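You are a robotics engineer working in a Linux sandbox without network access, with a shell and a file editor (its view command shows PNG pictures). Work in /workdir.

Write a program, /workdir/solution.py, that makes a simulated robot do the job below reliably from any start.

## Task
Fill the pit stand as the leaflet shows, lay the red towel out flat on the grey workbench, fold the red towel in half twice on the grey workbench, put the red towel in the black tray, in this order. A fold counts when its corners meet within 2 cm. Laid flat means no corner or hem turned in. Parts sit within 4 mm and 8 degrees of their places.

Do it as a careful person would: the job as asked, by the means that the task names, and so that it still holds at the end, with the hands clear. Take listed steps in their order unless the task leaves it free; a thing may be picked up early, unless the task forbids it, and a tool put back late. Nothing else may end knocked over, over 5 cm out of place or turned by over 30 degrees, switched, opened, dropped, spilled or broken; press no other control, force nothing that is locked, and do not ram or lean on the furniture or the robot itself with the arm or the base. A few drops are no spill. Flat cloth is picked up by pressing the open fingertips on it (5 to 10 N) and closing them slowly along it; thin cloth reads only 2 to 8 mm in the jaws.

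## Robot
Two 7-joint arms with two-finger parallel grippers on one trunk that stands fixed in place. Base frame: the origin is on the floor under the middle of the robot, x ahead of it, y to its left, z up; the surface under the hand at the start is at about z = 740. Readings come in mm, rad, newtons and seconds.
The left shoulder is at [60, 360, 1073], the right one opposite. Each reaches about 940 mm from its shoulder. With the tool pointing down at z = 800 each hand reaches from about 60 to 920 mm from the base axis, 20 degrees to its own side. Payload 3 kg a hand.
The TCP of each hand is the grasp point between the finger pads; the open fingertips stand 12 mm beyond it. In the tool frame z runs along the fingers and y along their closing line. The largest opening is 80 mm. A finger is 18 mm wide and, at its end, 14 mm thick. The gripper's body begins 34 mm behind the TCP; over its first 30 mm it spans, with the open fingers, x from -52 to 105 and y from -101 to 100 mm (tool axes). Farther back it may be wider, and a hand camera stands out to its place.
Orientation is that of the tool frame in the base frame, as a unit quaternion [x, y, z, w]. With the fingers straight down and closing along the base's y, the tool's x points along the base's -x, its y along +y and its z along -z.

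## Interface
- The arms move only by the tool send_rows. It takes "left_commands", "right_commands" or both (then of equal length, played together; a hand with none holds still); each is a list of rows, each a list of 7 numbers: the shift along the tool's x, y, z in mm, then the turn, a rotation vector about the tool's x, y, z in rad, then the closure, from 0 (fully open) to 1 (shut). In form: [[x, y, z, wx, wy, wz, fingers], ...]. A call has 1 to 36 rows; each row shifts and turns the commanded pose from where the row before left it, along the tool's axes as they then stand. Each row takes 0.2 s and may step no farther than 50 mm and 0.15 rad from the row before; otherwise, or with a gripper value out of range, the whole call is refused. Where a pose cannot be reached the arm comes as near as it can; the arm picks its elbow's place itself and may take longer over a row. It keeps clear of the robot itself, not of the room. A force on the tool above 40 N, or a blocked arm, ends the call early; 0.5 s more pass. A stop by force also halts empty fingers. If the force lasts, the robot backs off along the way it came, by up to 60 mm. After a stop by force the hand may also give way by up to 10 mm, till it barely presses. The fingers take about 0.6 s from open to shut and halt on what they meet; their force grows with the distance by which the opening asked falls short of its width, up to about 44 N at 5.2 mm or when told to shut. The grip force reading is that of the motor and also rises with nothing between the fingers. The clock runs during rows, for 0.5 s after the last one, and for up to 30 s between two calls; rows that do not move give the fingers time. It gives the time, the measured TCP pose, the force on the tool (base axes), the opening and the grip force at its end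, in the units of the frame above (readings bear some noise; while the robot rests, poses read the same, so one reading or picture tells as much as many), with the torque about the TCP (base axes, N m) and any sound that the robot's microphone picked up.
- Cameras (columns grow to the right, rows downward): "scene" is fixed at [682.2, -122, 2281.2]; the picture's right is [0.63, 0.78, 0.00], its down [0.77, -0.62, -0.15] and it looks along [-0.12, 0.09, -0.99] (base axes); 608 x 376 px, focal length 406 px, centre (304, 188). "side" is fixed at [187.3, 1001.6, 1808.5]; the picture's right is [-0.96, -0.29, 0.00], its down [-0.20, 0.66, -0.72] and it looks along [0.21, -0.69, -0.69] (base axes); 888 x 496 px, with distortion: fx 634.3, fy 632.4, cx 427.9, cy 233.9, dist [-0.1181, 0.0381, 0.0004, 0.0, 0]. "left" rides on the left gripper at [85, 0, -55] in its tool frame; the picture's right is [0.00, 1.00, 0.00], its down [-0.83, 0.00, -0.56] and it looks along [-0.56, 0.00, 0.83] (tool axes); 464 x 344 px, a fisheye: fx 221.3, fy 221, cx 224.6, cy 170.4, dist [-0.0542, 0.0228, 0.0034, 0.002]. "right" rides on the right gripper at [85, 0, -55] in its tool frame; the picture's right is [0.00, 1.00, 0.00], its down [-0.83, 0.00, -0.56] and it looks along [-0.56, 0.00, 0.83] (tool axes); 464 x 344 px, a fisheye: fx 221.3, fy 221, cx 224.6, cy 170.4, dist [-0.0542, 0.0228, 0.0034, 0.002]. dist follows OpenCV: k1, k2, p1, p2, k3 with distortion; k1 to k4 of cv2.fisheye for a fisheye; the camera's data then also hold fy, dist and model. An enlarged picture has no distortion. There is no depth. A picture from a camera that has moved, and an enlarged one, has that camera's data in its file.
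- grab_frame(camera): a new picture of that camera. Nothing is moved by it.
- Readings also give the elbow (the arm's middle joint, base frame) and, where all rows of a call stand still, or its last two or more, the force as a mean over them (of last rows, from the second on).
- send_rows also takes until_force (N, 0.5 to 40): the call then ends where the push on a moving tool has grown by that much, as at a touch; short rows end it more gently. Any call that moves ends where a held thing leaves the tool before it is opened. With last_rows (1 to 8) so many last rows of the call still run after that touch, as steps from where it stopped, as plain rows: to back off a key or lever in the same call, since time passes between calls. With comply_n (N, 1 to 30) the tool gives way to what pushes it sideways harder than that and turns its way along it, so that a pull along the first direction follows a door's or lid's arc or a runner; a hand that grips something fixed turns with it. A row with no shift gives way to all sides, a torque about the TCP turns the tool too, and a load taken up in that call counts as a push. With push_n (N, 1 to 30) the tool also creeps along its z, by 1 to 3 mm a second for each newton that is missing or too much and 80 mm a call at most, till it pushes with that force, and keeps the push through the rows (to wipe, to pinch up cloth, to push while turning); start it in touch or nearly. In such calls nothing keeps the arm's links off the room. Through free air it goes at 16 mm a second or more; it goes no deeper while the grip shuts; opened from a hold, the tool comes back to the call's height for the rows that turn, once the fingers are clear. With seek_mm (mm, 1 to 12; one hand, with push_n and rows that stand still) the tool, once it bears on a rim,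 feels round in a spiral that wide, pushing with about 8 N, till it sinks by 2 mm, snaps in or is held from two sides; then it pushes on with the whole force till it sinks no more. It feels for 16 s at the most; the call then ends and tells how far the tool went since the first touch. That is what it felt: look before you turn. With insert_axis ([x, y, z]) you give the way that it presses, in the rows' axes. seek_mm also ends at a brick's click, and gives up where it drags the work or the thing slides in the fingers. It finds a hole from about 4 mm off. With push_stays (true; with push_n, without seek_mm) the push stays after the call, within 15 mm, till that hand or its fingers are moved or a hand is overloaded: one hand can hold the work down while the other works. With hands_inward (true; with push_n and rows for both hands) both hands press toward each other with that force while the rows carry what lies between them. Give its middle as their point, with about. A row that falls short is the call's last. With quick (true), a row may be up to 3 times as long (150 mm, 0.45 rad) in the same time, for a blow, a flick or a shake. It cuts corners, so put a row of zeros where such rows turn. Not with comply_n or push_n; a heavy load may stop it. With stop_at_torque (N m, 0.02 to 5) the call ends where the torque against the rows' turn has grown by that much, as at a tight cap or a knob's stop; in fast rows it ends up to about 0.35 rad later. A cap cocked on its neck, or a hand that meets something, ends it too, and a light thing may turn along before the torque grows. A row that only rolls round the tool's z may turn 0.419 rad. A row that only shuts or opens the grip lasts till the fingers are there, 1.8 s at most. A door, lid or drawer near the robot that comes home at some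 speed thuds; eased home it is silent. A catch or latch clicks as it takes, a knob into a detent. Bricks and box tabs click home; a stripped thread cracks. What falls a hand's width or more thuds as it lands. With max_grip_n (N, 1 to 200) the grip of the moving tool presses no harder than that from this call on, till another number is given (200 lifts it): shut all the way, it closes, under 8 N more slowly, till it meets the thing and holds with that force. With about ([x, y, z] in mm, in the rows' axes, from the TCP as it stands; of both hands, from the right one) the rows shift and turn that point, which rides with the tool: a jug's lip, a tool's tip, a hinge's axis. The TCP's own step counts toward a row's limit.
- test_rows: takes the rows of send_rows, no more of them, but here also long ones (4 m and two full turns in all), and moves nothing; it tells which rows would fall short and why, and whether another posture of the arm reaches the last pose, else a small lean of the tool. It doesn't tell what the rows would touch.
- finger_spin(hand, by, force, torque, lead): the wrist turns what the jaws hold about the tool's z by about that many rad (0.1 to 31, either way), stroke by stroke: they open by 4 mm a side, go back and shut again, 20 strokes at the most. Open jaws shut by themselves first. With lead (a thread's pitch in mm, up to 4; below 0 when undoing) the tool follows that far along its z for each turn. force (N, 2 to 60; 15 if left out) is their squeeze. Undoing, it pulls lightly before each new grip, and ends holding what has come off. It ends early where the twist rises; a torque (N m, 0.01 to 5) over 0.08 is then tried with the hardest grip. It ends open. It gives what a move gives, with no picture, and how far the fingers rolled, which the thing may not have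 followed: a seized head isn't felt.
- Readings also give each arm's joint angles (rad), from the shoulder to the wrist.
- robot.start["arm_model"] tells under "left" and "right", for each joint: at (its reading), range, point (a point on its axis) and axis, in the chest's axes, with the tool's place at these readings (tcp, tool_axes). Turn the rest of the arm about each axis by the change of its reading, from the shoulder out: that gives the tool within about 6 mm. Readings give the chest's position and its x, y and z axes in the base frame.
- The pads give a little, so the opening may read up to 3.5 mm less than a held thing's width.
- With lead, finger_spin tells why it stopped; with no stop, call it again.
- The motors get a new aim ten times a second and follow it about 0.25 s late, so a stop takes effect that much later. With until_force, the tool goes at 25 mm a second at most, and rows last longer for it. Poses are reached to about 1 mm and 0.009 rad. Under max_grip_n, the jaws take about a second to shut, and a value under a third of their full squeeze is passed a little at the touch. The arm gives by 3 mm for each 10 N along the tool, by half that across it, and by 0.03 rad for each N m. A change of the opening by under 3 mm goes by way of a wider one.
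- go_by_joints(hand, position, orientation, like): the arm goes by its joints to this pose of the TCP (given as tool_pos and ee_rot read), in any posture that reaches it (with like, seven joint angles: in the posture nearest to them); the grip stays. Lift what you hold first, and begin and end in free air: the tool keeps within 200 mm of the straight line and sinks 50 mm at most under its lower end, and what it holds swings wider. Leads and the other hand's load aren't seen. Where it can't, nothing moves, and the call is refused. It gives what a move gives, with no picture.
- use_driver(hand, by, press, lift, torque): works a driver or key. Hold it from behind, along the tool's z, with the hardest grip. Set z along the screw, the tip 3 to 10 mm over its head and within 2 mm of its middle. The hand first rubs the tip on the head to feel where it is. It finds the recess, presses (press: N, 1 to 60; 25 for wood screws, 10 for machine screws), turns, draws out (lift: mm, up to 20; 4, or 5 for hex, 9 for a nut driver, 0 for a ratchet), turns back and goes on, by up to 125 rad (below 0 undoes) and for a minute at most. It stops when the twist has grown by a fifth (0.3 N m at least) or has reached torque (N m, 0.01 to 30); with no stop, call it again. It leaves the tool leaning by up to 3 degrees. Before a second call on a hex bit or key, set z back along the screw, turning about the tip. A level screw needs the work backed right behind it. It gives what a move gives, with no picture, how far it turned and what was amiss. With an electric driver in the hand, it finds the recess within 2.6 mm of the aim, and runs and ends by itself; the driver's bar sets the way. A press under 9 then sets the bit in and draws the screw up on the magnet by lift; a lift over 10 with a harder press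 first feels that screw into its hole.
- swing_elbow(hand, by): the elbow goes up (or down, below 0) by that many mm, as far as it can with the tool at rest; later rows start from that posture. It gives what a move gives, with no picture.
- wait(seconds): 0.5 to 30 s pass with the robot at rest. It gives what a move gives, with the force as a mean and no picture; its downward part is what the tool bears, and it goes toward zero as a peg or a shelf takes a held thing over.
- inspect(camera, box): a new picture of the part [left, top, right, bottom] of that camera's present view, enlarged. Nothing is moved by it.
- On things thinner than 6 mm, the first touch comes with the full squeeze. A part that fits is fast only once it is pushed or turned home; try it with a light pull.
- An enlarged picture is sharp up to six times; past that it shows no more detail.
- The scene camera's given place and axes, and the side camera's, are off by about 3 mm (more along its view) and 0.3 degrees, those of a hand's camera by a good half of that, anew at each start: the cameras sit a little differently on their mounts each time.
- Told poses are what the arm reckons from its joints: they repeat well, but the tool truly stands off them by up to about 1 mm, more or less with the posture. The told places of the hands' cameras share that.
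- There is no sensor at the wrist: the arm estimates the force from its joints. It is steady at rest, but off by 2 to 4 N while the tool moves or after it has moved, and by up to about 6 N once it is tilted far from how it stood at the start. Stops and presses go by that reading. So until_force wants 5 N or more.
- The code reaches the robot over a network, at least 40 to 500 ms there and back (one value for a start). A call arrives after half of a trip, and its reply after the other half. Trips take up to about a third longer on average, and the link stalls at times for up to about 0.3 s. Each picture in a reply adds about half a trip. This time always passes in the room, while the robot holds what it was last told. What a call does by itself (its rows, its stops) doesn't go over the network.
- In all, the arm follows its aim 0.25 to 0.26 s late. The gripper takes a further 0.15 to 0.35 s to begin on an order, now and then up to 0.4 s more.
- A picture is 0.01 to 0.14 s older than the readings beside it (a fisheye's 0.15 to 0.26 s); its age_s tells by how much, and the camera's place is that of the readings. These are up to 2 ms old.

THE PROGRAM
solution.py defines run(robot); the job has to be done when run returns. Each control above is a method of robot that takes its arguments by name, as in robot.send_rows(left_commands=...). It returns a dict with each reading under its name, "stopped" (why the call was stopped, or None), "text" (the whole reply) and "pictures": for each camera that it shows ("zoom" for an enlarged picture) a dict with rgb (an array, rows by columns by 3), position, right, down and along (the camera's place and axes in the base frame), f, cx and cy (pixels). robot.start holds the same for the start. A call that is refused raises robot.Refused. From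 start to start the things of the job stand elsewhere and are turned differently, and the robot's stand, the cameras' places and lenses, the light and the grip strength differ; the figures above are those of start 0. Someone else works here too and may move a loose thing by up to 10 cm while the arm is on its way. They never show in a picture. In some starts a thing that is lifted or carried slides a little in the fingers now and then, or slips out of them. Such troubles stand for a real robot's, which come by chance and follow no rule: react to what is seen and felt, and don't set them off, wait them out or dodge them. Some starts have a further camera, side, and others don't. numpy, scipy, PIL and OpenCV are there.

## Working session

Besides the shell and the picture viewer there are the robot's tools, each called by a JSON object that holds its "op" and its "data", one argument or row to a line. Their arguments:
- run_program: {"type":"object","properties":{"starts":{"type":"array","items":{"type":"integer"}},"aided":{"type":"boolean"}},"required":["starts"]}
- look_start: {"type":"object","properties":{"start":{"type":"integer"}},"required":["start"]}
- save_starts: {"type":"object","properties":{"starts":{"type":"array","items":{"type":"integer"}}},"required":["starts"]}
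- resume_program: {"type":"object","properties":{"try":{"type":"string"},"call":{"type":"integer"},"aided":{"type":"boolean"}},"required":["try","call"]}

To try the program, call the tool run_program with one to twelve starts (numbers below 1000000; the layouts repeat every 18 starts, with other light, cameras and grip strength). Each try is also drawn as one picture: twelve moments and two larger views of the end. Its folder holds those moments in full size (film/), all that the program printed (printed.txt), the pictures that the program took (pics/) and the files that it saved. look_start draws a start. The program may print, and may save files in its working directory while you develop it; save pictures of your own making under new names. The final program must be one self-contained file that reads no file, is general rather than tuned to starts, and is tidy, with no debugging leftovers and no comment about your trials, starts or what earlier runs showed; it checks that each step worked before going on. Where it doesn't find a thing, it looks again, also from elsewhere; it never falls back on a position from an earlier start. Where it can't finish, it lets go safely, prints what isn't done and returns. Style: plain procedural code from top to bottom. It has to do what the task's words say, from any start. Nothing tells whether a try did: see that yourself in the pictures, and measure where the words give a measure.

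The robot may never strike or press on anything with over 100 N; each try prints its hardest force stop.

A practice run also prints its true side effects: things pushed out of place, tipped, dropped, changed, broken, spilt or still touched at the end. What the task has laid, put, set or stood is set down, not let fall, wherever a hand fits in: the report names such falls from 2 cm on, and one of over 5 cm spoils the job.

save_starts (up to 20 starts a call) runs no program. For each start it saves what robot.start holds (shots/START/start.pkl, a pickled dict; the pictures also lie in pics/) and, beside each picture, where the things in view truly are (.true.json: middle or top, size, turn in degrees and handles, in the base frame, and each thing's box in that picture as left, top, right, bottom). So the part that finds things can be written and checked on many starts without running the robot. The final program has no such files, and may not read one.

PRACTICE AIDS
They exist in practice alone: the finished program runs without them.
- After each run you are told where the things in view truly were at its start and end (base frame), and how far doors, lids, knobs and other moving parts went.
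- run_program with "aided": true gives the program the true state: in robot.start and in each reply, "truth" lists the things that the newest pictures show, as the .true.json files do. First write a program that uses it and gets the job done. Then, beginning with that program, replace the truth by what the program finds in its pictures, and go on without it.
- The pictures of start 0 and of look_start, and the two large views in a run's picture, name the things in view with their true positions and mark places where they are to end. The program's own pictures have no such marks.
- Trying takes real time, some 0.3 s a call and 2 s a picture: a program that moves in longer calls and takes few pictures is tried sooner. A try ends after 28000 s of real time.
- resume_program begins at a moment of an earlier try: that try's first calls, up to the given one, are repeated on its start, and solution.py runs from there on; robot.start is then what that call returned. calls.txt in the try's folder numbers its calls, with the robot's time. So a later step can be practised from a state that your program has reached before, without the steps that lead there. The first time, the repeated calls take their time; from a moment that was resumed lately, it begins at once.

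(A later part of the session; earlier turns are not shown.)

{"op": "run_program", "data": {
  "starts": [108,109,110,111,112,113,114,115,116,117,118,119],
  "aided": true
}}

```text
start 108: the program ran to its end; ended at 221 s after 107 calls; force stops 0; side effects: pit board is still touched; picture: runs/033_start108/film.png
truly, at the start (base frame, mm): pit stand middle [379.0, 261.0, 751.0], turned -93.0 degrees; red oil tube middle [669.0, 347.0, 785.0], turned -147.0 degrees; yellow oil tube middle [491.0, 424.0, 779.0], turned -97.0 degrees; green oil tube middle [648.0, 21.0, 779.0], turned -144.0 degrees; hard case battery middle [595.0, -4.0, 769.0], turned 101.0 degrees; hard case battery middle [709.0, 110.0, 769.0], turned 22.0 degrees; purple nut driver middle [546.0, 240.0, 754.0], turned -90.0 degrees; orange nut driver middle [546.0, 336.0, 754.0], turned -90.0 degrees; teal nut driver middle [546.0, 144.0, 754.0], turned -90.0 degrees; pink nut driver middle [546.0, 288.0, 754.0], turned -90.0 degrees; silver nut driver middle [546.0, 192.0, 754.0], turned -90.0 degrees; red towel middle [719.0, -340.0, 758.0], its own corners [[694.0, -332.0, 743.0], [641.0, -429.0, 743.0], [859.0, -381.0, 744.0], [698.0, -188.0, 744.0]], 38% lying open; grey workbench top [720.0, -10.0, 740.0], turned 90.0 degrees; towel tray top [439.0, -352.0, 744.0], turned -89.0 degrees; pit kit board middle [580.0, 240.0, 743.0], turned -90.0 degrees; orange t-shirt middle [720.0, 484.0, 775.0], its own corners (two of the hem, then the upper outer ends) [[724.0, 565.0, 742.0], [743.0, 489.0, 741.0], [621.0, 468.0, 741.0], [793.0, 545.0, 743.0]], the middle of its top edge [667.0, 392.0, 742.0], 17% lying open
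truly, at the end (base frame, mm): pit stand middle [379.0, 261.0, 751.0], turned -93.0 degrees; red oil tube middle [669.0, 349.0, 785.0], turned -146.0 degrees; yellow oil tube middle [491.0, 424.0, 779.0], turned -97.0 degrees; green oil tube middle [404.0, 253.0, 784.0], turned -98.0 degrees; hard case battery middle [595.0, -4.0, 769.0], turned 101.0 degrees; hard case battery middle [664.0, 96.0, 749.0], turned 105.0 degrees; purple nut driver middle [547.0, 241.0, 754.0], turned -90.0 degrees; orange nut driver middle [546.0, 337.0, 754.0], turned -90.0 degrees; teal nut driver middle [547.0, 145.0, 754.0], turned -90.0 degrees; pink nut driver middle [546.0, 289.0, 754.0], turned -90.0 degrees; silver nut driver middle [547.0, 193.0, 754.0], turned -90.0 degrees; red towel middle [719.0, -340.0, 758.0], its own corners [[694.0, -332.0, 743.0], [641.0, -429.0, 743.0], [859.0, -381.0, 744.0], [698.0, -188.0, 744.0]], 38% lying open; grey workbench top [720.0, -10.0, 740.0], turned 90.0 degrees; towel tray top [439.0, -352.0, 744.0], turned -89.0 degrees; pit kit board middle [581.0, 241.0, 743.0], turned -90.0 degrees; pit stand leaflet middle [844.0, 145.0, 873.0], turned -90.0 degrees
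Trouble('the hand met something on its way down to the black battery for hole 4')

start 109: the program ran to its end; ended at 697 s after 423 calls; force stops 0; side effects: none; picture: runs/033_start109/film.png
truly, at the start (base frame, mm): pit stand middle [455.0, 257.0, 751.0], turned -100.0 degrees; red oil tube middle [576.0, -15.0, 779.0], turned -141.0 degrees; yellow oil tube middle [736.0, 9.0, 779.0], turned 77.0 degrees; green oil tube middle [426.0, 83.0, 779.0], turned 127.0 degrees; hard case battery middle [610.0, -66.0, 769.0], turned 3.0 degrees; hard case battery middle [776.0, 153.0, 769.0], turned -141.0 degrees; purple nut driver middle [596.0, 190.0, 754.0], turned -90.0 degrees; orange nut driver middle [596.0, 286.0, 754.0], turned -90.0 degrees; teal nut driver middle [596.0, 94.0, 754.0], turned -90.0 degrees; pink nut driver middle [596.0, 238.0, 754.0], turned -90.0 degrees; silver nut driver middle [596.0, 142.0, 754.0], turned -90.0 degrees; red towel middle [773.0, -359.0, 759.0], its own corners [[750.0, -349.0, 743.0], [692.0, -448.0, 743.0], [911.0, -406.0, 744.0], [758.0, -210.0, 744.0]], 39% lying open; grey workbench top [770.0, -60.0, 740.0], turned 90.0 degrees; towel tray top [493.0, -435.0, 744.0], turned -85.0 degrees; pit kit board middle [630.0, 190.0, 743.0], turned -90.0 degrees; pit stand leaflet middle [916.0, 110.0, 873.0], turned -88.0 degrees
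truly, at the end (base frame, mm): pit stand middle [454.0, 258.0, 751.0], turned -100.0 degrees; red oil tube middle [494.0, 330.0, 784.0], turned -75.0 degrees; yellow oil tube middle [486.0, 289.0, 784.0], turned 79.0 degrees; green oil tube middle [478.0, 248.0, 784.0], turned 168.0 degrees; hard case battery middle [471.0, 209.0, 774.0], turned 79.0 degrees; hard case battery middle [465.0, 171.0, 774.0], turned -100.0 degrees; purple nut driver middle [596.0, 190.0, 754.0], turned -90.0 degrees; orange nut driver middle [596.0, 286.0, 754.0], turned -90.0 degrees; teal nut driver middle [596.0, 94.0, 754.0], turned -90.0 degrees; pink nut driver middle [596.0, 238.0, 754.0], turned -90.0 degrees; silver nut driver middle [596.0, 142.0, 754.0], turned -90.0 degrees; red towel middle [500.0, -439.0, 756.0], its own corners [[576.0, -372.0, 753.0], [586.0, -374.0, 757.0], [564.0, -371.0, 778.0], [573.0, -367.0, 748.0]], 27% lying open; grey workbench top [770.0, -60.0, 740.0], turned 90.0 degrees; towel tray top [494.0, -436.0, 744.0], turned -85.0 degrees; black tray middle [494.0, -436.0, 755.0], turned -85.0 degrees

start 110: the program ran to its end; ended at 592 s after 341 calls; force stops 0; side effects: none; picture: runs/033_start110/film.png
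truly, at the start (base frame, mm): pit stand middle [446.0, 336.0, 751.0], turned -101.0 degrees; red oil tube middle [754.0, 160.0, 779.0], turned -25.0 degrees; yellow oil tube middle [591.0, 508.0, 779.0], turned -92.0 degrees; green oil tube middle [744.0, 327.0, 779.0], turned 42.0 degrees; hard case battery middle [530.0, 484.0, 769.0], turned -163.0 degrees; hard case battery middle [687.0, 141.0, 769.0], turned -6.0 degrees; purple nut driver middle [596.0, 290.0, 754.0], turned -90.0 degrees; orange nut driver middle [596.0, 386.0, 754.0], turned -90.0 degrees; teal nut driver middle [596.0, 194.0, 754.0], turned -90.0 degrees; pink nut driver middle [596.0, 338.0, 754.0], turned -90.0 degrees; silver nut driver middle [596.0, 242.0, 754.0], turned -90.0 degrees; red towel middle [778.0, -360.0, 759.0], its own corners [[755.0, -336.0, 743.0], [670.0, -404.0, 743.0], [888.0, -458.0, 744.0], [825.0, -216.0, 744.0]], 38% lying open; grey workbench top [770.0, 40.0, 740.0], turned 90.0 degrees; towel tray top [489.0, -333.0, 744.0], turned -89.0 degrees; pit kit board middle [630.0, 290.0, 743.0], turned -90.0 degrees; black tray middle [489.0, -333.0, 755.0], turned -89.0 degrees
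truly, at the end (base frame, mm): pit stand middle [443.0, 338.0, 751.0], turned -102.0 degrees; red oil tube middle [484.0, 409.0, 784.0], turned 52.0 degrees; yellow oil tube middle [591.0, 508.0, 779.0], turned -92.0 degrees; green oil tube middle [744.0, 327.0, 779.0], turned 42.0 degrees; hard case battery middle [530.0, 484.0, 769.0], turned -163.0 degrees; hard case battery middle [451.0, 251.0, 774.0], turned 78.0 degrees; purple nut driver middle [596.0, 290.0, 754.0], turned -90.0 degrees; orange nut driver middle [596.0, 386.0, 754.0], turned -90.0 degrees; teal nut driver middle [596.0, 194.0, 754.0], turned -90.0 degrees; pink nut driver middle [596.0, 338.0, 754.0], turned -90.0 degrees; silver nut driver middle [596.0, 242.0, 754.0], turned -90.0 degrees; red towel middle [493.0, -340.0, 756.0], its own corners [[570.0, -266.0, 747.0], [571.0, -276.0, 752.0], [574.0, -274.0, 758.0], [559.0, -268.0, 764.0]], 27% lying open; grey workbench top [770.0, 40.0, 740.0], turned 90.0 degrees; towel tray top [489.0, -334.0, 744.0], turned -90.0 degrees; black tray middle [489.0, -334.0, 755.0], turned -90.0 degrees

start 111: the program ran to its end; ended at 1103 s after 629 calls; force stops 0; side effects: towel tray was pushed out of place; picture: runs/033_start111/film.png
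truly, at the start (base frame, mm): pit stand middle [326.0, 386.0, 751.0], turned -86.0 degrees; red oil tube middle [520.0, 205.0, 779.0], turned -15.0 degrees; yellow oil tube middle [646.0, 308.0, 779.0], turned 105.0 degrees; green oil tube middle [576.0, 413.0, 785.0], turned -38.0 degrees; hard case battery middle [683.0, 375.0, 769.0], turned 145.0 degrees; hard case battery middle [410.0, 178.0, 769.0], turned -75.0 degrees; purple nut driver middle [496.0, 340.0, 754.0], turned -90.0 degrees; orange nut driver middle [496.0, 436.0, 754.0], turned -90.0 degrees; teal nut driver middle [496.0, 244.0, 754.0], turned -90.0 degrees; pink nut driver middle [496.0, 388.0, 754.0], turned -90.0 degrees; silver nut driver middle [496.0, 292.0, 754.0], turned -90.0 degrees; red towel middle [700.0, -229.0, 759.0], its own corners [[665.0, -208.0, 743.0], [618.0, -326.0, 743.0], [835.0, -287.0, 744.0], [669.0, -76.0, 744.0]], 42% lying open; grey workbench top [670.0, 90.0, 740.0], turned 90.0 degrees; towel tray top [393.0, -282.0, 744.0], turned -96.0 degrees; pit kit board middle [530.0, 340.0, 743.0], turned -90.0 degrees; pit stand leaflet middle [840.0, 264.0, 873.0], turned -95.0 degrees
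truly, at the end (base frame, mm): pit stand middle [326.0, 386.0, 751.0], turned -86.0 degrees; red oil tube middle [346.0, 465.0, 784.0], turned -85.0 degrees; yellow oil tube middle [646.0, 308.0, 779.0], turned 105.0 degrees; green oil tube middle [576.0, 413.0, 785.0], turned -38.0 degrees; hard case battery middle [683.0, 375.0, 769.0], turned 145.0 degrees; hard case battery middle [358.0, 304.0, 774.0], turned -86.0 degrees; purple nut driver middle [496.0, 340.0, 754.0], turned -90.0 degrees; orange nut driver middle [496.0, 436.0, 754.0], turned -90.0 degrees; teal nut driver middle [496.0, 244.0, 754.0], turned -90.0 degrees; pink nut driver middle [496.0, 388.0, 754.0], turned -90.0 degrees; silver nut driver middle [496.0, 292.0, 754.0], turned -90.0 degrees; red towel middle [583.0, -3.0, 752.0], its own corners [[663.0, 64.0, 757.0], [664.0, 59.0, 751.0], [660.0, 60.0, 743.0], [652.0, 63.0, 774.0]], 27% lying open; grey workbench top [670.0, 90.0, 740.0], turned 90.0 degrees; towel tray top [391.0, -372.0, 744.0], turned -96.0 degrees; black tray middle [391.0, -372.0, 755.0], turned -96.0 degrees
TimeoutError()

start 112: the program ran to its end; ended at 622 s after 311 calls; force stops 0; side effects: none; picture: runs/033_start112/film.png
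truly, at the start (base frame, mm): pit stand middle [387.0, 262.0, 751.0], turned -97.0 degrees; red oil tube middle [724.0, 90.0, 779.0], turned 100.0 degrees; yellow oil tube middle [573.0, 404.0, 779.0], turned 76.0 degrees; green oil tube middle [717.0, 183.0, 779.0], turned -37.0 degrees; hard case battery middle [543.0, 86.0, 769.0], turned -61.0 degrees; hard case battery middle [718.0, 257.0, 769.0], turned 145.0 degrees; purple nut driver middle [546.0, 240.0, 754.0], turned -90.0 degrees; orange nut driver middle [546.0, 336.0, 754.0], turned -90.0 degrees; teal nut driver middle [546.0, 144.0, 754.0], turned -90.0 degrees; pink nut driver middle [546.0, 288.0, 754.0], turned -90.0 degrees; silver nut driver middle [546.0, 192.0, 754.0], turned -90.0 degrees; red towel middle [735.0, -366.0, 758.0], its own corners [[715.0, -350.0, 743.0], [627.0, -408.0, 743.0], [859.0, -451.0, 744.0], [787.0, -225.0, 744.0]], 36% lying open; grey workbench top [720.0, -10.0, 740.0], turned 90.0 degrees; towel tray top [435.0, -377.0, 744.0], turned -91.0 degrees; pit kit board middle [580.0, 240.0, 743.0], turned -90.0 degrees; black tray middle [435.0, -377.0, 755.0], turned -91.0 degrees
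truly, at the end (base frame, mm): pit stand middle [387.0, 262.0, 751.0], turned -97.0 degrees; red oil tube middle [421.0, 336.0, 784.0], turned 48.0 degrees; yellow oil tube middle [573.0, 404.0, 779.0], turned 76.0 degrees; green oil tube middle [412.0, 253.0, 784.0], turned 14.0 degrees; hard case battery middle [403.0, 175.0, 774.0], turned 83.0 degrees; hard case battery middle [718.0, 257.0, 769.0], turned 145.0 degrees; purple nut driver middle [546.0, 240.0, 754.0], turned -90.0 degrees; orange nut driver middle [546.0, 336.0, 754.0], turned -90.0 degrees; teal nut driver middle [546.0, 144.0, 754.0], turned -90.0 degrees; pink nut driver middle [546.0, 288.0, 754.0], turned -90.0 degrees; silver nut driver middle [546.0, 192.0, 754.0], turned -90.0 degrees; red towel middle [426.0, -388.0, 756.0], its own corners [[498.0, -313.0, 747.0], [507.0, -325.0, 751.0], [504.0, -321.0, 758.0], [504.0, -324.0, 769.0]], 26% lying open; grey workbench top [720.0, -10.0, 740.0], turned 90.0 degrees; towel tray top [429.0, -381.0, 744.0], turned -91.0 degrees; black tray middle [429.0, -381.0, 755.0], turned -91.0 degrees

start 113: the program ran to its end; ended at 959 s after 592 calls; force stops 0; side effects: none; picture: runs/033_start113/film.png
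truly, at the start (base frame, mm): pit stand middle [332.0, 299.0, 751.0], turned -95.0 degrees; red oil tube middle [669.0, 175.0, 779.0], turned 86.0 degrees; yellow oil tube middle [480.0, 156.0, 779.0], turned 0.0 degrees; green oil tube middle [672.0, 223.0, 779.0], turned 12.0 degrees; hard case battery middle [586.0, 377.0, 775.0], turned -158.0 degrees; hard case battery middle [649.0, 355.0, 769.0], turned 6.0 degrees; purple nut driver middle [496.0, 290.0, 754.0], turned -90.0 degrees; orange nut driver middle [496.0, 386.0, 754.0], turned -90.0 degrees; teal nut driver middle [496.0, 194.0, 754.0], turned -90.0 degrees; pink nut driver middle [496.0, 338.0, 754.0], turned -90.0 degrees; silver nut driver middle [496.0, 242.0, 754.0], turned -90.0 degrees; red towel middle [686.0, -277.0, 758.0], its own corners [[669.0, -256.0, 743.0], [577.0, -317.0, 743.0], [793.0, -378.0, 743.0], [739.0, -134.0, 744.0]], 37% lying open; grey workbench top [670.0, 40.0, 740.0], turned 90.0 degrees; towel tray top [398.0, -271.0, 744.0], turned -80.0 degrees; pit kit board middle [530.0, 290.0, 743.0], turned -90.0 degrees; pit stand leaflet middle [835.0, 201.0, 873.0], turned -95.0 degrees
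truly, at the end (base frame, mm): pit stand middle [332.0, 299.0, 751.0], turned -95.0 degrees; red oil tube middle [364.0, 374.0, 784.0], turned -153.0 degrees; yellow oil tube middle [361.0, 332.0, 784.0], turned -169.0 degrees; green oil tube middle [357.0, 291.0, 784.0], turned 146.0 degrees; hard case battery middle [586.0, 377.0, 775.0], turned -158.0 degrees; hard case battery middle [649.0, 355.0, 769.0], turned 6.0 degrees; purple nut driver middle [496.0, 290.0, 754.0], turned -90.0 degrees; orange nut driver middle [496.0, 386.0, 754.0], turned -90.0 degrees; teal nut driver middle [496.0, 194.0, 754.0], turned -90.0 degrees; pink nut driver middle [496.0, 338.0, 754.0], turned -90.0 degrees; silver nut driver middle [496.0, 242.0, 754.0], turned -90.0 degrees; red towel middle [392.0, -286.0, 756.0], its own corners [[457.0, -207.0, 761.0], [461.0, -206.0, 755.0], [453.0, -200.0, 747.0], [452.0, -211.0, 779.0]], 27% lying open; grey workbench top [670.0, 40.0, 740.0], turned 90.0 degrees; towel tray top [406.0, -270.0, 744.0], turned -79.0 degrees; black tray middle [406.0, -270.0, 755.0], turned -79.0 degrees

start 114: the program ran to its end; ended at 823 s after 525 calls; force stops 0; side effects: none; picture: runs/033_start114/film.png
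truly, at the start (base frame, mm): pit stand middle [347.0, 393.0, 751.0], turned -91.0 degrees; red oil tube middle [540.0, 24.0, 779.0], turned 47.0 degrees; yellow oil tube middle [662.0, 339.0, 779.0], turned -126.0 degrees; green oil tube middle [667.0, 289.0, 779.0], turned -157.0 degrees; hard case battery middle [601.0, 156.0, 769.0], turned 86.0 degrees; hard case battery middle [394.0, 214.0, 769.0], turned 71.0 degrees; purple nut driver middle [496.0, 290.0, 754.0], turned -90.0 degrees; orange nut driver middle [496.0, 386.0, 754.0], turned -90.0 degrees; teal nut driver middle [496.0, 194.0, 754.0], turned -90.0 degrees; pink nut driver middle [496.0, 338.0, 754.0], turned -90.0 degrees; silver nut driver middle [496.0, 242.0, 754.0], turned -90.0 degrees; red towel middle [681.0, -319.0, 758.0], its own corners [[659.0, -302.0, 743.0], [576.0, -370.0, 743.0], [800.0, -406.0, 744.0], [726.0, -185.0, 744.0]], 36% lying open; grey workbench top [670.0, 40.0, 740.0], turned 90.0 degrees; towel tray top [382.0, -278.0, 744.0], turned -92.0 degrees; pit kit board middle [530.0, 290.0, 743.0], turned -90.0 degrees; orange t-shirt middle [670.0, 534.0, 775.0], its own corners (two of the hem, then the upper outer ends) [[675.0, 615.0, 742.0], [693.0, 539.0, 741.0], [572.0, 518.0, 741.0], [743.0, 595.0, 743.0]], the middle of its top edge [618.0, 442.0, 742.0], 17% lying open
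truly, at the end (base frame, mm): pit stand middle [347.0, 393.0, 751.0], turned -91.0 degrees; red oil tube middle [375.0, 470.0, 784.0], turned -116.0 degrees; yellow oil tube middle [662.0, 339.0, 779.0], turned -126.0 degrees; green oil tube middle [667.0, 289.0, 779.0], turned -157.0 degrees; hard case battery middle [373.0, 347.0, 774.0], turned 89.0 degrees; hard case battery middle [372.0, 308.0, 774.0], turned 89.0 degrees; purple nut driver middle [496.0, 290.0, 754.0], turned -90.0 degrees; orange nut driver middle [496.0, 386.0, 754.0], turned -90.0 degrees; teal nut driver middle [496.0, 194.0, 754.0], turned -90.0 degrees; pink nut driver middle [496.0, 338.0, 754.0], turned -90.0 degrees; silver nut driver middle [496.0, 242.0, 754.0], turned -90.0 degrees; red towel middle [384.0, -294.0, 756.0], its own corners [[463.0, -224.0, 747.0], [469.0, -234.0, 751.0], [468.0, -235.0, 757.0], [464.0, -234.0, 767.0]], 27% lying open; grey workbench top [670.0, 40.0, 740.0], turned 90.0 degrees; towel tray top [386.0, -280.0, 744.0], turned -92.0 degrees; black tray middle [386.0, -280.0, 755.0], turned -92.0 degrees

start 115: the program ran to its end; ended at 485 s after 300 calls; force stops 0; side effects: none; picture: runs/033_start115/film.png
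truly, at the start (base frame, mm): pit stand middle [394.0, 264.0, 751.0], turned -85.0 degrees; red oil tube middle [500.0, 91.0, 779.0], turned 121.0 degrees; yellow oil tube middle [576.0, 465.0, 779.0], turned -32.0 degrees; green oil tube middle [559.0, 65.0, 779.0], turned 178.0 degrees; hard case battery middle [669.0, 254.0, 775.0], turned 131.0 degrees; hard case battery middle [704.0, 345.0, 769.0], turned -166.0 degrees; purple nut driver middle [546.0, 240.0, 754.0], turned -90.0 degrees; orange nut driver middle [546.0, 336.0, 754.0], turned -90.0 degrees; teal nut driver middle [546.0, 144.0, 754.0], turned -90.0 degrees; pink nut driver middle [546.0, 288.0, 754.0], turned -90.0 degrees; silver nut driver middle [546.0, 192.0, 754.0], turned -90.0 degrees; red towel middle [723.0, -408.0, 759.0], its own corners [[709.0, -388.0, 743.0], [619.0, -460.0, 743.0], [827.0, -511.0, 744.0], [744.0, -276.0, 743.0]], 35% lying open; grey workbench top [720.0, -10.0, 740.0], turned 90.0 degrees; towel tray top [438.0, -249.0, 744.0], turned -93.0 degrees; pit kit board middle [580.0, 240.0, 743.0], turned -90.0 degrees; orange t-shirt middle [720.0, 484.0, 775.0], its own corners (two of the hem, then the upper outer ends) [[724.0, 565.0, 742.0], [743.0, 489.0, 741.0], [621.0, 468.0, 741.0], [793.0, 545.0, 743.0]], the middle of its top edge [667.0, 392.0, 742.0], 17% lying open
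truly, at the end (base frame, mm): pit stand middle [394.0, 264.0, 751.0], turned -85.0 degrees; red oil tube middle [413.0, 344.0, 784.0], turned 115.0 degrees; yellow oil tube middle [576.0, 465.0, 779.0], turned -32.0 degrees; green oil tube middle [421.0, 260.0, 784.0], turned 170.0 degrees; hard case battery middle [669.0, 254.0, 775.0], turned 131.0 degrees; hard case battery middle [704.0, 345.0, 769.0], turned -166.0 degrees; purple nut driver middle [546.0, 240.0, 754.0], turned -90.0 degrees; orange nut driver middle [546.0, 336.0, 754.0], turned -90.0 degrees; teal nut driver middle [546.0, 144.0, 754.0], turned -90.0 degrees; pink nut driver middle [546.0, 288.0, 754.0], turned -90.0 degrees; silver nut driver middle [546.0, 192.0, 754.0], turned -90.0 degrees; red towel middle [432.0, -251.0, 756.0], its own corners [[505.0, -186.0, 747.0], [511.0, -192.0, 752.0], [517.0, -184.0, 756.0], [508.0, -178.0, 771.0]], 27% lying open; grey workbench top [720.0, -10.0, 740.0], turned 90.0 degrees; towel tray top [435.0, -251.0, 744.0], turned -94.0 degrees; black tray middle [435.0, -251.0, 755.0], turned -94.0 degrees

start 116: the program ran to its end; ended at 701 s after 352 calls; force stops 0; side effects: none; picture: runs/033_start116/film.png
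truly, at the start (base frame, mm): pit stand middle [436.0, 435.0, 751.0], turned -81.0 degrees; red oil tube middle [534.0, 42.0, 779.0], turned -47.0 degrees; yellow oil tube middle [592.0, 502.0, 779.0], turned -127.0 degrees; green oil tube middle [678.0, 362.0, 785.0], turned 145.0 degrees; hard case battery middle [504.0, 181.0, 769.0], turned -31.0 degrees; hard case battery middle [536.0, 504.0, 769.0], turned 175.0 degrees; purple nut driver middle [596.0, 340.0, 754.0], turned -88.0 degrees; orange nut driver middle [593.0, 436.0, 754.0], turned -88.0 degrees; teal nut driver middle [600.0, 244.0, 754.0], turned -88.0 degrees; pink nut driver middle [595.0, 388.0, 754.0], turned -88.0 degrees; silver nut driver middle [598.0, 292.0, 754.0], turned -88.0 degrees; red towel middle [791.0, -252.0, 758.0], its own corners [[771.0, -233.0, 743.0], [684.0, -299.0, 743.0], [910.0, -342.0, 744.0], [828.0, -100.0, 744.0]], 38% lying open; grey workbench top [770.0, 90.0, 740.0], turned 90.0 degrees; towel tray top [515.0, -200.0, 744.0], turned -85.0 degrees; black tray middle [515.0, -200.0, 755.0], turned -85.0 degrees; pit kit board middle [630.0, 342.0, 743.0], turned -88.0 degrees
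truly, at the end (base frame, mm): pit stand middle [436.0, 435.0, 751.0], turned -81.0 degrees; red oil tube middle [449.0, 516.0, 784.0], turned -36.0 degrees; yellow oil tube middle [592.0, 502.0, 779.0], turned -127.0 degrees; green oil tube middle [678.0, 362.0, 785.0], turned 145.0 degrees; hard case battery middle [469.0, 394.0, 774.0], turned -80.0 degrees; hard case battery middle [536.0, 504.0, 769.0], turned 175.0 degrees; purple nut driver middle [596.0, 340.0, 754.0], turned -88.0 degrees; orange nut driver middle [593.0, 436.0, 754.0], turned -88.0 degrees; teal nut driver middle [600.0, 244.0, 754.0], turned -88.0 degrees; pink nut driver middle [595.0, 388.0, 754.0], turned -88.0 degrees; silver nut driver middle [598.0, 292.0, 754.0], turned -88.0 degrees; red towel middle [500.0, -197.0, 757.0], its own corners [[554.0, -104.0, 751.0], [565.0, -120.0, 752.0], [550.0, -110.0, 756.0], [549.0, -110.0, 765.0]], 27% lying open; grey workbench top [770.0, 90.0, 740.0], turned 90.0 degrees; towel tray top [513.0, -199.0, 744.0], turned -86.0 degrees; black tray middle [513.0, -199.0, 755.0], turned -86.0 degrees

start 117: the program ran to its end; ended at 1101 s after 546 calls; force stops 0; side effects: none; picture: runs/033_start117/film.png
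truly, at the start (base frame, mm): pit stand middle [355.0, 290.0, 751.0], turned -90.0 degrees; red oil tube middle [630.0, 122.0, 779.0], turned 15.0 degrees; yellow oil tube middle [665.0, 214.0, 779.0], turned 144.0 degrees; green oil tube middle [678.0, 304.0, 779.0], turned 95.0 degrees; hard case battery middle [275.0, 328.0, 769.0], turned 21.0 degrees; hard case battery middle [681.0, 389.0, 769.0], turned 72.0 degrees; purple nut driver middle [496.0, 290.0, 754.0], turned -90.0 degrees; orange nut driver middle [496.0, 386.0, 754.0], turned -90.0 degrees; teal nut driver middle [496.0, 194.0, 754.0], turned -90.0 degrees; pink nut driver middle [496.0, 338.0, 754.0], turned -90.0 degrees; silver nut driver middle [496.0, 242.0, 754.0], turned -90.0 degrees; red towel middle [686.0, -309.0, 758.0], its own corners [[666.0, -287.0, 743.0], [573.0, -346.0, 743.0], [814.0, -394.0, 744.0], [749.0, -175.0, 744.0]], 37% lying open; grey workbench top [670.0, 40.0, 740.0], turned 90.0 degrees; towel tray top [395.0, -267.0, 744.0], turned -87.0 degrees; pit kit board middle [530.0, 290.0, 743.0], turned -90.0 degrees; orange t-shirt middle [670.0, 534.0, 775.0], its own corners (two of the hem, then the upper outer ends) [[674.0, 615.0, 742.0], [693.0, 539.0, 741.0], [571.0, 518.0, 741.0], [743.0, 595.0, 743.0]], the middle of its top edge [617.0, 442.0, 742.0], 17% lying open
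truly, at the end (base frame, mm): pit stand middle [355.0, 290.0, 751.0], turned -90.0 degrees; red oil tube middle [381.0, 368.0, 784.0], turned -162.0 degrees; yellow oil tube middle [381.0, 326.0, 784.0], turned 158.0 degrees; green oil tube middle [678.0, 304.0, 779.0], turned 95.0 degrees; hard case battery middle [275.0, 328.0, 769.0], turned 21.0 degrees; hard case battery middle [681.0, 389.0, 769.0], turned 72.0 degrees; purple nut driver middle [496.0, 290.0, 754.0], turned -90.0 degrees; orange nut driver middle [496.0, 386.0, 754.0], turned -90.0 degrees; teal nut driver middle [496.0, 194.0, 754.0], turned -90.0 degrees; pink nut driver middle [496.0, 338.0, 754.0], turned -90.0 degrees; silver nut driver middle [496.0, 242.0, 754.0], turned -90.0 degrees; red towel middle [388.0, -271.0, 756.0], its own corners [[463.0, -200.0, 754.0], [465.0, -198.0, 760.0], [445.0, -197.0, 768.0], [464.0, -197.0, 747.0]], 26% lying open; grey workbench top [670.0, 40.0, 740.0], turned 90.0 degrees; towel tray top [388.0, -276.0, 744.0], turned -88.0 degrees; black tray middle [388.0, -276.0, 755.0], turned -88.0 degrees

start 118: the program ran to its end; ended at 635 s after 330 calls; force stops 0; side effects: none; picture: runs/033_start118/film.png
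truly, at the start (base frame, mm): pit stand middle [338.0, 290.0, 751.0], turned -95.0 degrees; red oil tube middle [637.0, 399.0, 779.0], turned -152.0 degrees; yellow oil tube middle [581.0, 153.0, 779.0], turned 77.0 degrees; green oil tube middle [492.0, 132.0, 779.0], turned 115.0 degrees; hard case battery middle [588.0, 93.0, 769.0], turned -4.0 degrees; hard case battery middle [677.0, 289.0, 769.0], turned 3.0 degrees; purple nut driver middle [496.0, 340.0, 754.0], turned -90.0 degrees; orange nut driver middle [496.0, 436.0, 754.0], turned -90.0 degrees; teal nut driver middle [496.0, 244.0, 754.0], turned -90.0 degrees; pink nut driver middle [496.0, 388.0, 754.0], turned -90.0 degrees; silver nut driver middle [496.0, 292.0, 754.0], turned -90.0 degrees; red towel middle [680.0, -238.0, 760.0], its own corners [[657.0, -218.0, 743.0], [593.0, -320.0, 743.0], [814.0, -295.0, 744.0], [676.0, -93.0, 744.0]], 37% lying open; grey workbench top [670.0, 90.0, 740.0], turned 90.0 degrees; towel tray top [394.0, -277.0, 744.0], turned -84.0 degrees; black tray middle [394.0, -277.0, 755.0], turned -84.0 degrees; pit kit board middle [530.0, 340.0, 743.0], turned -90.0 degrees
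truly, at the end (base frame, mm): pit stand middle [338.0, 290.0, 751.0], turned -95.0 degrees; red oil tube middle [637.0, 399.0, 779.0], turned -152.0 degrees; yellow oil tube middle [367.0, 323.0, 784.0], turned -3.0 degrees; green oil tube middle [363.0, 281.0, 784.0], turned -99.0 degrees; hard case battery middle [356.0, 203.0, 774.0], turned 85.0 degrees; hard case battery middle [360.0, 241.0, 774.0], turned 85.0 degrees; purple nut driver middle [496.0, 340.0, 754.0], turned -90.0 degrees; orange nut driver middle [496.0, 436.0, 754.0], turned -90.0 degrees; teal nut driver middle [496.0, 244.0, 754.0], turned -90.0 degrees; pink nut driver middle [496.0, 388.0, 754.0], turned -90.0 degrees; silver nut driver middle [496.0, 292.0, 754.0], turned -90.0 degrees; red towel middle [393.0, -282.0, 756.0], its own corners [[458.0, -210.0, 747.0], [468.0, -214.0, 752.0], [473.0, -209.0, 757.0], [462.0, -205.0, 765.0]], 28% lying open; grey workbench top [670.0, 90.0, 740.0], turned 90.0 degrees; towel tray top [395.0, -275.0, 744.0], turned -83.0 degrees; black tray middle [395.0, -275.0, 755.0], turned -83.0 degrees

start 119: the program ran to its end; ended at 977 s after 582 calls; force stops 0; side effects: none; picture: runs/033_start119/film.png
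truly, at the start (base frame, mm): pit stand middle [407.0, 298.0, 751.0], turned -95.0 degrees; red oil tube middle [706.0, 58.0, 779.0], turned -171.0 degrees; yellow oil tube middle [693.0, 219.0, 779.0], turned -133.0 degrees; green oil tube middle [598.0, 27.0, 779.0], turned 68.0 degrees; hard case battery middle [521.0, 443.0, 769.0], turned 21.0 degrees; hard case battery middle [711.0, 327.0, 769.0], turned -136.0 degrees; purple nut driver middle [546.0, 240.0, 754.0], turned -90.0 degrees; orange nut driver middle [546.0, 336.0, 754.0], turned -90.0 degrees; teal nut driver middle [546.0, 144.0, 754.0], turned -90.0 degrees; pink nut driver middle [546.0, 288.0, 754.0], turned -90.0 degrees; silver nut driver middle [546.0, 192.0, 754.0], turned -90.0 degrees; red towel middle [717.0, -341.0, 759.0], its own corners [[699.0, -321.0, 743.0], [611.0, -387.0, 743.0], [825.0, -440.0, 744.0], [767.0, -205.0, 743.0]], 37% lying open; grey workbench top [720.0, -10.0, 740.0], turned 90.0 degrees; towel tray top [446.0, -360.0, 744.0], turned -95.0 degrees; pit kit board middle [580.0, 240.0, 743.0], turned -90.0 degrees; pit stand leaflet middle [855.0, 156.0, 873.0], turned -91.0 degrees
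truly, at the end (base frame, mm): pit stand middle [407.0, 298.0, 751.0], turned -95.0 degrees; red oil tube middle [440.0, 374.0, 784.0], turned 148.0 degrees; yellow oil tube middle [693.0, 219.0, 779.0], turned -133.0 degrees; green oil tube middle [433.0, 290.0, 784.0], turned 42.0 degrees; hard case battery middle [521.0, 443.0, 769.0], turned 21.0 degrees; hard case battery middle [711.0, 327.0, 769.0], turned -136.0 degrees; purple nut driver middle [546.0, 240.0, 754.0], turned -90.0 degrees; orange nut driver middle [546.0, 336.0, 754.0], turned -90.0 degrees; teal nut driver middle [546.0, 144.0, 754.0], turned -90.0 degrees; pink nut driver middle [546.0, 288.0, 754.0], turned -90.0 degrees; silver nut driver middle [546.0, 192.0, 754.0], turned -90.0 degrees; red towel middle [438.0, -380.0, 757.0], its own corners [[518.0, -322.0, 747.0], [526.0, -327.0, 751.0], [533.0, -326.0, 755.0], [514.0, -323.0, 773.0]], 27% lying open; grey workbench top [720.0, -10.0, 740.0], turned 90.0 degrees; towel tray top [435.0, -367.0, 744.0], turned -95.0 degrees; black tray middle [435.0, -367.0, 755.0], turned -95.0 degrees
```

```bash
cd /workdir; python3 tmp/v3.py 033; for r in runs/033*; do echo "== $r"; grep -E "transfer|tray slid|Trouble|trouble" $r/log.txt | cut -c1-150; cat $r/printed.txt | cut -c1-150 | head -8; done
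```

```text
 109  461 Lx315,312 Ly294,295 F1 far  10,  2 near  12, -3 F2   7,  2  13,  5  -7,  6 D20 T   5, -3  15, -1  -6, -7 D22
 110  324 Lx282,290 Ly318,310 F1 far   4, -2 near   9, -2 F2   5, -3   9,  6  -4,  7 D13 T   7, -7   8, -4  -7, -9 D16
 111  216 Lx289,289 Ly317,311 F1 far   6, -5 near  13,  5 F2   8, -6   0,  5   4, -6 D13
 111  577 Lx318,311 Ly298,297 F1 far   6, -1 near  14,  3 F2   4, -0   2,  4  -8,  2 D13
 112  335 Lx294,293 Ly317,314 F1 far   4, -2 near  15,  3 F2   5, -4   1,  2   2, -7 D 9 T  14, -4  10, -2  11, -5 D15
 113  287 Lx285,287 Ly316,311 F1 far   7, -6 near  16, -4 F2   8, -9   2,  1   2, -3 D12
 113  726 Lx316,314 Ly298,293 F1 far   9, -1 near  13,  5 F2   9, -0   3,  6  -2,  1 D11 T  10, -1   7, -4   4,-10 D11
 114  318 Lx291,297 Ly318,313 F1 far   7,-13 near  17,  6 F2   9,-15 -11,  4  -5, -2 D27
 114  556 Lx293,290 Ly317,313 F1 far   2, -1 near  14, -2 F2   4, -1   1, -1   2, -3 D 4 T  11, -5  10, -6   6, -7 D12
 115  262 Lx295,292 Ly318,315 F1 far   5, -0 near  10, -3 F2   5, -0   8, 12   1, 12 D14 T   9,  0   7, 10  -4,  8 D15
 116  414 Lx285,294 Ly318,312 F1 far   5,-10 near  15,  1 F2  10, -9  -9,  0 -10, -6 D21 T  19, -3   2, -8   0, -9 D20
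 117  335 Lx295,289 Ly318,312 F1 far   3,  5 near  10, -4 F2   2,  5   3,  6 -10,  3 D13
 117  771 Lx317,303 Ly296,293 F1 far  -0, -2 near  13,  3 F2  -1,  4  -2, 11 -22,  7 D23 T   0, -2   0,  0 -17,-10 D20
 118  356 Lx289,291 Ly318,311 F1 far   8, -0 near  10,  3 F2   8,  3  12, 12   4,  7 D17 T  11,  3  11, 10   0,  6 D15
 119  263 Lx287,289 Ly317,309 F1 far   7, -2 near   8, -0 F2   5, -0   4,  8  -9,  3 D14
 119  715 Lx292,293 Ly317,306 F1 far   6, -1 near  11,  6 F2   8, -1  16,  6  -1,  1 D17 T   8,  2  13,  7  -3, -3 D19
== runs/033_start108
    raise last or Trouble('it did not work in many tries')
    raise Trouble(f'the hand met something on its way down to the {part["name"]}')
<run_path>.Trouble: the hand met something on its way down to the black battery for hole 4
Trouble('the hand met something on its way down to the black battery for hole 4')
== runs/033_start109
 569.4 #353 transfer right (-90, 0) 7.380914728074041 [65.7 92.5 25.1] -105.0000000001601 (-110, 62)
 600.7 #366 tray slid [64.4 93.6 25. ] asked [65.7 92.5 25.1]
 615.9 #379 transfer right (-90, 0) 4.827344405310962 [64.4 93.6 25. ] -105.10462809109902 (-110, 62)
 690.3 #417 tray slid [ 4.6 -0.  -0.4] asked [0 0 0]
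== runs/033_start110
 166.9 #82 tray slid [  0.7 -39.4   0.7] asked [  0. -40.   0.]
 456.4 #268 transfer right (-90, 0) 7.406062584641438 [97.2 47.  39.2] -95.00000000017425 (-110, 62)
 490.2 #281 tray slid [100.6  46.8  39.9] asked [97.2 47.  39.2]
 509.5 #297 transfer right (-90, 0) 4.321970144356519 [100.6  46.8  39.9] -94.97632910479687 (-110, 62)
 584.0 #335 tray slid [ 0.1 -0.4  0.7] asked [0 0 0]
== runs/033_start111
 138.8 #75 tray slid [ -1.2 -89.5  -0.2] asked [  0. -90.   0.]
 690.1 #405 transfer right (90, 0) 8.878928683488075 [ 85.4 -24.9  46. ] -95.00000000018106 (-110, 110)
 727.1 #424 transfer right (90, 0) 8.874568942795301 [ 85.6 -24.9  46. ] -95.000000000181 (-110, 110)
 760.0 #443 transfer right (90, 0) 8.878936645066428 [ 85.3 -25.   46. ] -95.00000000018103 (-110, 110)
 795.0 #462 transfer right (90, 0) 8.875693521930268 [ 85.6 -25.   46.1] -95.00000000018109 (-110, 110)
 829.2 #481 transfer right (90, 0) 8.882290878106522 [ 85.3 -24.8  46.1] -95.00000000018109 (-110, 110)
 864.9 #500 transfer right (90, 0) 8.870164560340973 [ 85.6 -24.8  46. ] -95.000000000181 (-110, 110)
 898.8 #519 transfer right (90, 0) 8.880736739764291 [ 85.3 -24.8  46. ] -95.00000000018102 (-110, 110)
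 933.5 #538 transfer right (90, 0) 8.882293211052286 [ 85.4 -25.   46.1] -95.00000000018112 (-110, 110)
 967.7 #557 transfer right (90, 0) 8.880913567272458 [ 85.2 -24.8  46. ] -95.00000000018103 (-110, 110)
1002.7 #576 transfer right (90, 0) 8.884257921395994 [ 85.3 -24.8  46. ] -95.000000000181 (-110, 110)
1039.2 #595 transfer right (90, 0) 8.88620896758026 [ 85.3 -24.7  46. ] -95.00000000018105 (-110, 110)
1074.9 #614 transfer right (90, 0) 8.873948068377159 [ 85.7 -24.9  46.1] -95.00000000018109 (-110, 110)
TimeoutError()
== runs/033_start112
 203.9 #96 tray slid [  3.7 -47.4  -0.6] asked [  0. -50.   0.]
 474.9 #241 transfer right (-90, 0) 7.4834489160994835 [88.5 27.9 41.3] -95.00000000017633 (-110, 110)
 509.1 #254 tray slid [85.7 31.8 40.9] asked [88.5 27.9 41.3]
 529.2 #267 transfer right (-90, 0) 4.767002656183572 [85.7 31.8 40.9] -95.01064560068363 (-110, 110)
 612.7 #305 tray slid [ 0.3 -2.9 -0.2] asked [0 0 0]
== runs/033_start113
 203.7 #109 tray slid [  -2.3 -139.4   -0.2] asked [   0. -140.    0.]
 831.5 #519 transfer right (-90, 0) 8.28499705804211 [ 73.5 -29.8  30.3] -95.00000000016534 (-110, 62)
 866.3 #532 tray slid [ 73.2 -26.9  29.7] asked [ 73.5 -29.8  30.3]
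 881.0 #548 transfer right (-90, 0) 5.255315438387343 [ 73.2 -26.9  29.7] -95.24816828314033 (-110, 62)
 950.5 #586 tray slid [ 6.5 -0.2  0.1] asked [0 0 0]
== runs/033_start114
 198.3 #111 tray slid [  -2.2 -100.8    0.1] asked [   0. -100.    0.]
 682.7 #449 transfer right (-90, 0) 7.755261553275136 [ 95.3 -22.   32.1] -105.00000000016709 (-110, 110)
 720.2 #462 tray slid [ 93.6 -24.1  32.2] asked [ 95.3 -22.   32.1]
 739.5 #481 transfer right (-90, 0) 4.716548129303713 [ 93.6 -24.1  32.2] -104.95800614318553 (-110, 110)
 814.4 #519 tray slid [ 4.  -3.6  0.4] asked [0 0 0]
== runs/033_start115
 156.9 #84 tray slid [   3.4 -189.7    0.8] asked [   0. -190.    0.]
 363.1 #230 transfer right (-90, 0) 7.5985122470174895 [ 61.7 -93.7  43.4] -95.00000000017846 (-110, 110)
 392.0 #243 tray slid [ 65.7 -89.1  43.8] asked [ 61.7 -93.7  43.4]
 407.4 #256 transfer right (-90, 0) 4.578178254676004 [ 65.7 -89.1  43.8] -95.18656434988148 (-110, 110)
 478.4 #294 tray slid [-0.2 -3.4 -0.2] asked [0 0 0]
== runs/033_start116
 192.1 #90 tray slid [   0.9 -159.8   -0.3] asked [   0. -160.    0.]
 549.2 #282 transfer right (-90, 0) 7.407878966173236 [136.9 -73.6  45.4] -85.00000000018046 (-110, 62)
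 588.0 #295 tray slid [134.5 -77.4  46. ] asked [136.9 -73.6  45.4]
 608.0 #308 transfer right (-90, 0) 4.484831146505693 [134.5 -77.4  46. ] -84.9475864232172 (-110, 62)
 690.8 #346 tray slid [-1.2 -4.3  0.1] asked [0 0 0]
== runs/033_start117
 191.7 #85 tray slid [   0.7 -128.2    0.3] asked [   0. -130.    0.]
 922.5 #455 transfer right (-90, 0) 7.3966313413500115 [ 94.  -49.2  27.3] -105.00000000025231 (-110, 62)
 963.5 #468 tray slid [103.  -45.3  28.2] asked [ 94.  -49.2  27.3]
 986.2 #484 transfer right (-90, 0) 4.449930474128092 [103.  -45.3  28.2] -104.90455958453549 (-110, 62)
1080.3 #541 tray slid [ 4.1 -3.5  0.8] asked [0 0 0]
== runs/033_start118
 259.3 #127 tray slid [  -0.6 -110.1    0.1] asked [   0. -110.    0.]
 481.2 #259 transfer right (-90, 0) 7.367685382634905 [150.2  -7.8  43.1] -85.00000000017806 (-110, 110)
 520.7 #272 tray slid [153.  -10.3  43.2] asked [150.2  -7.8  43.1]
 538.4 #286 transfer right (-90, 0) 4.243041960956216 [153.  -10.3  43.2] -85.4390592865734 (-110, 110)
 625.6 #324 tray slid [4.5 0.8 0.5] asked [0 0 0]
== runs/033_start119
 156.1 #79 tray slid [  3.1 -40.5  -0.4] asked [  0. -40.   0.]
 837.3 #498 transfer right (-90, -8) 9.218157729114802 [65.7 53.4 45.2] -95.00000000018024 (-110, 110)
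 871.3 #519 tray slid [67.3 59.8 44.5] asked [65.7 53.4 45.2]
 884.4 #530 transfer right (90, 0) 6.382192176680545 [67.3 59.8 44.5] -95.20240562748242 (-110, 110)
 970.8 #576 tray slid [-1.1 -2.5  0.2] asked [0 0 0]
```

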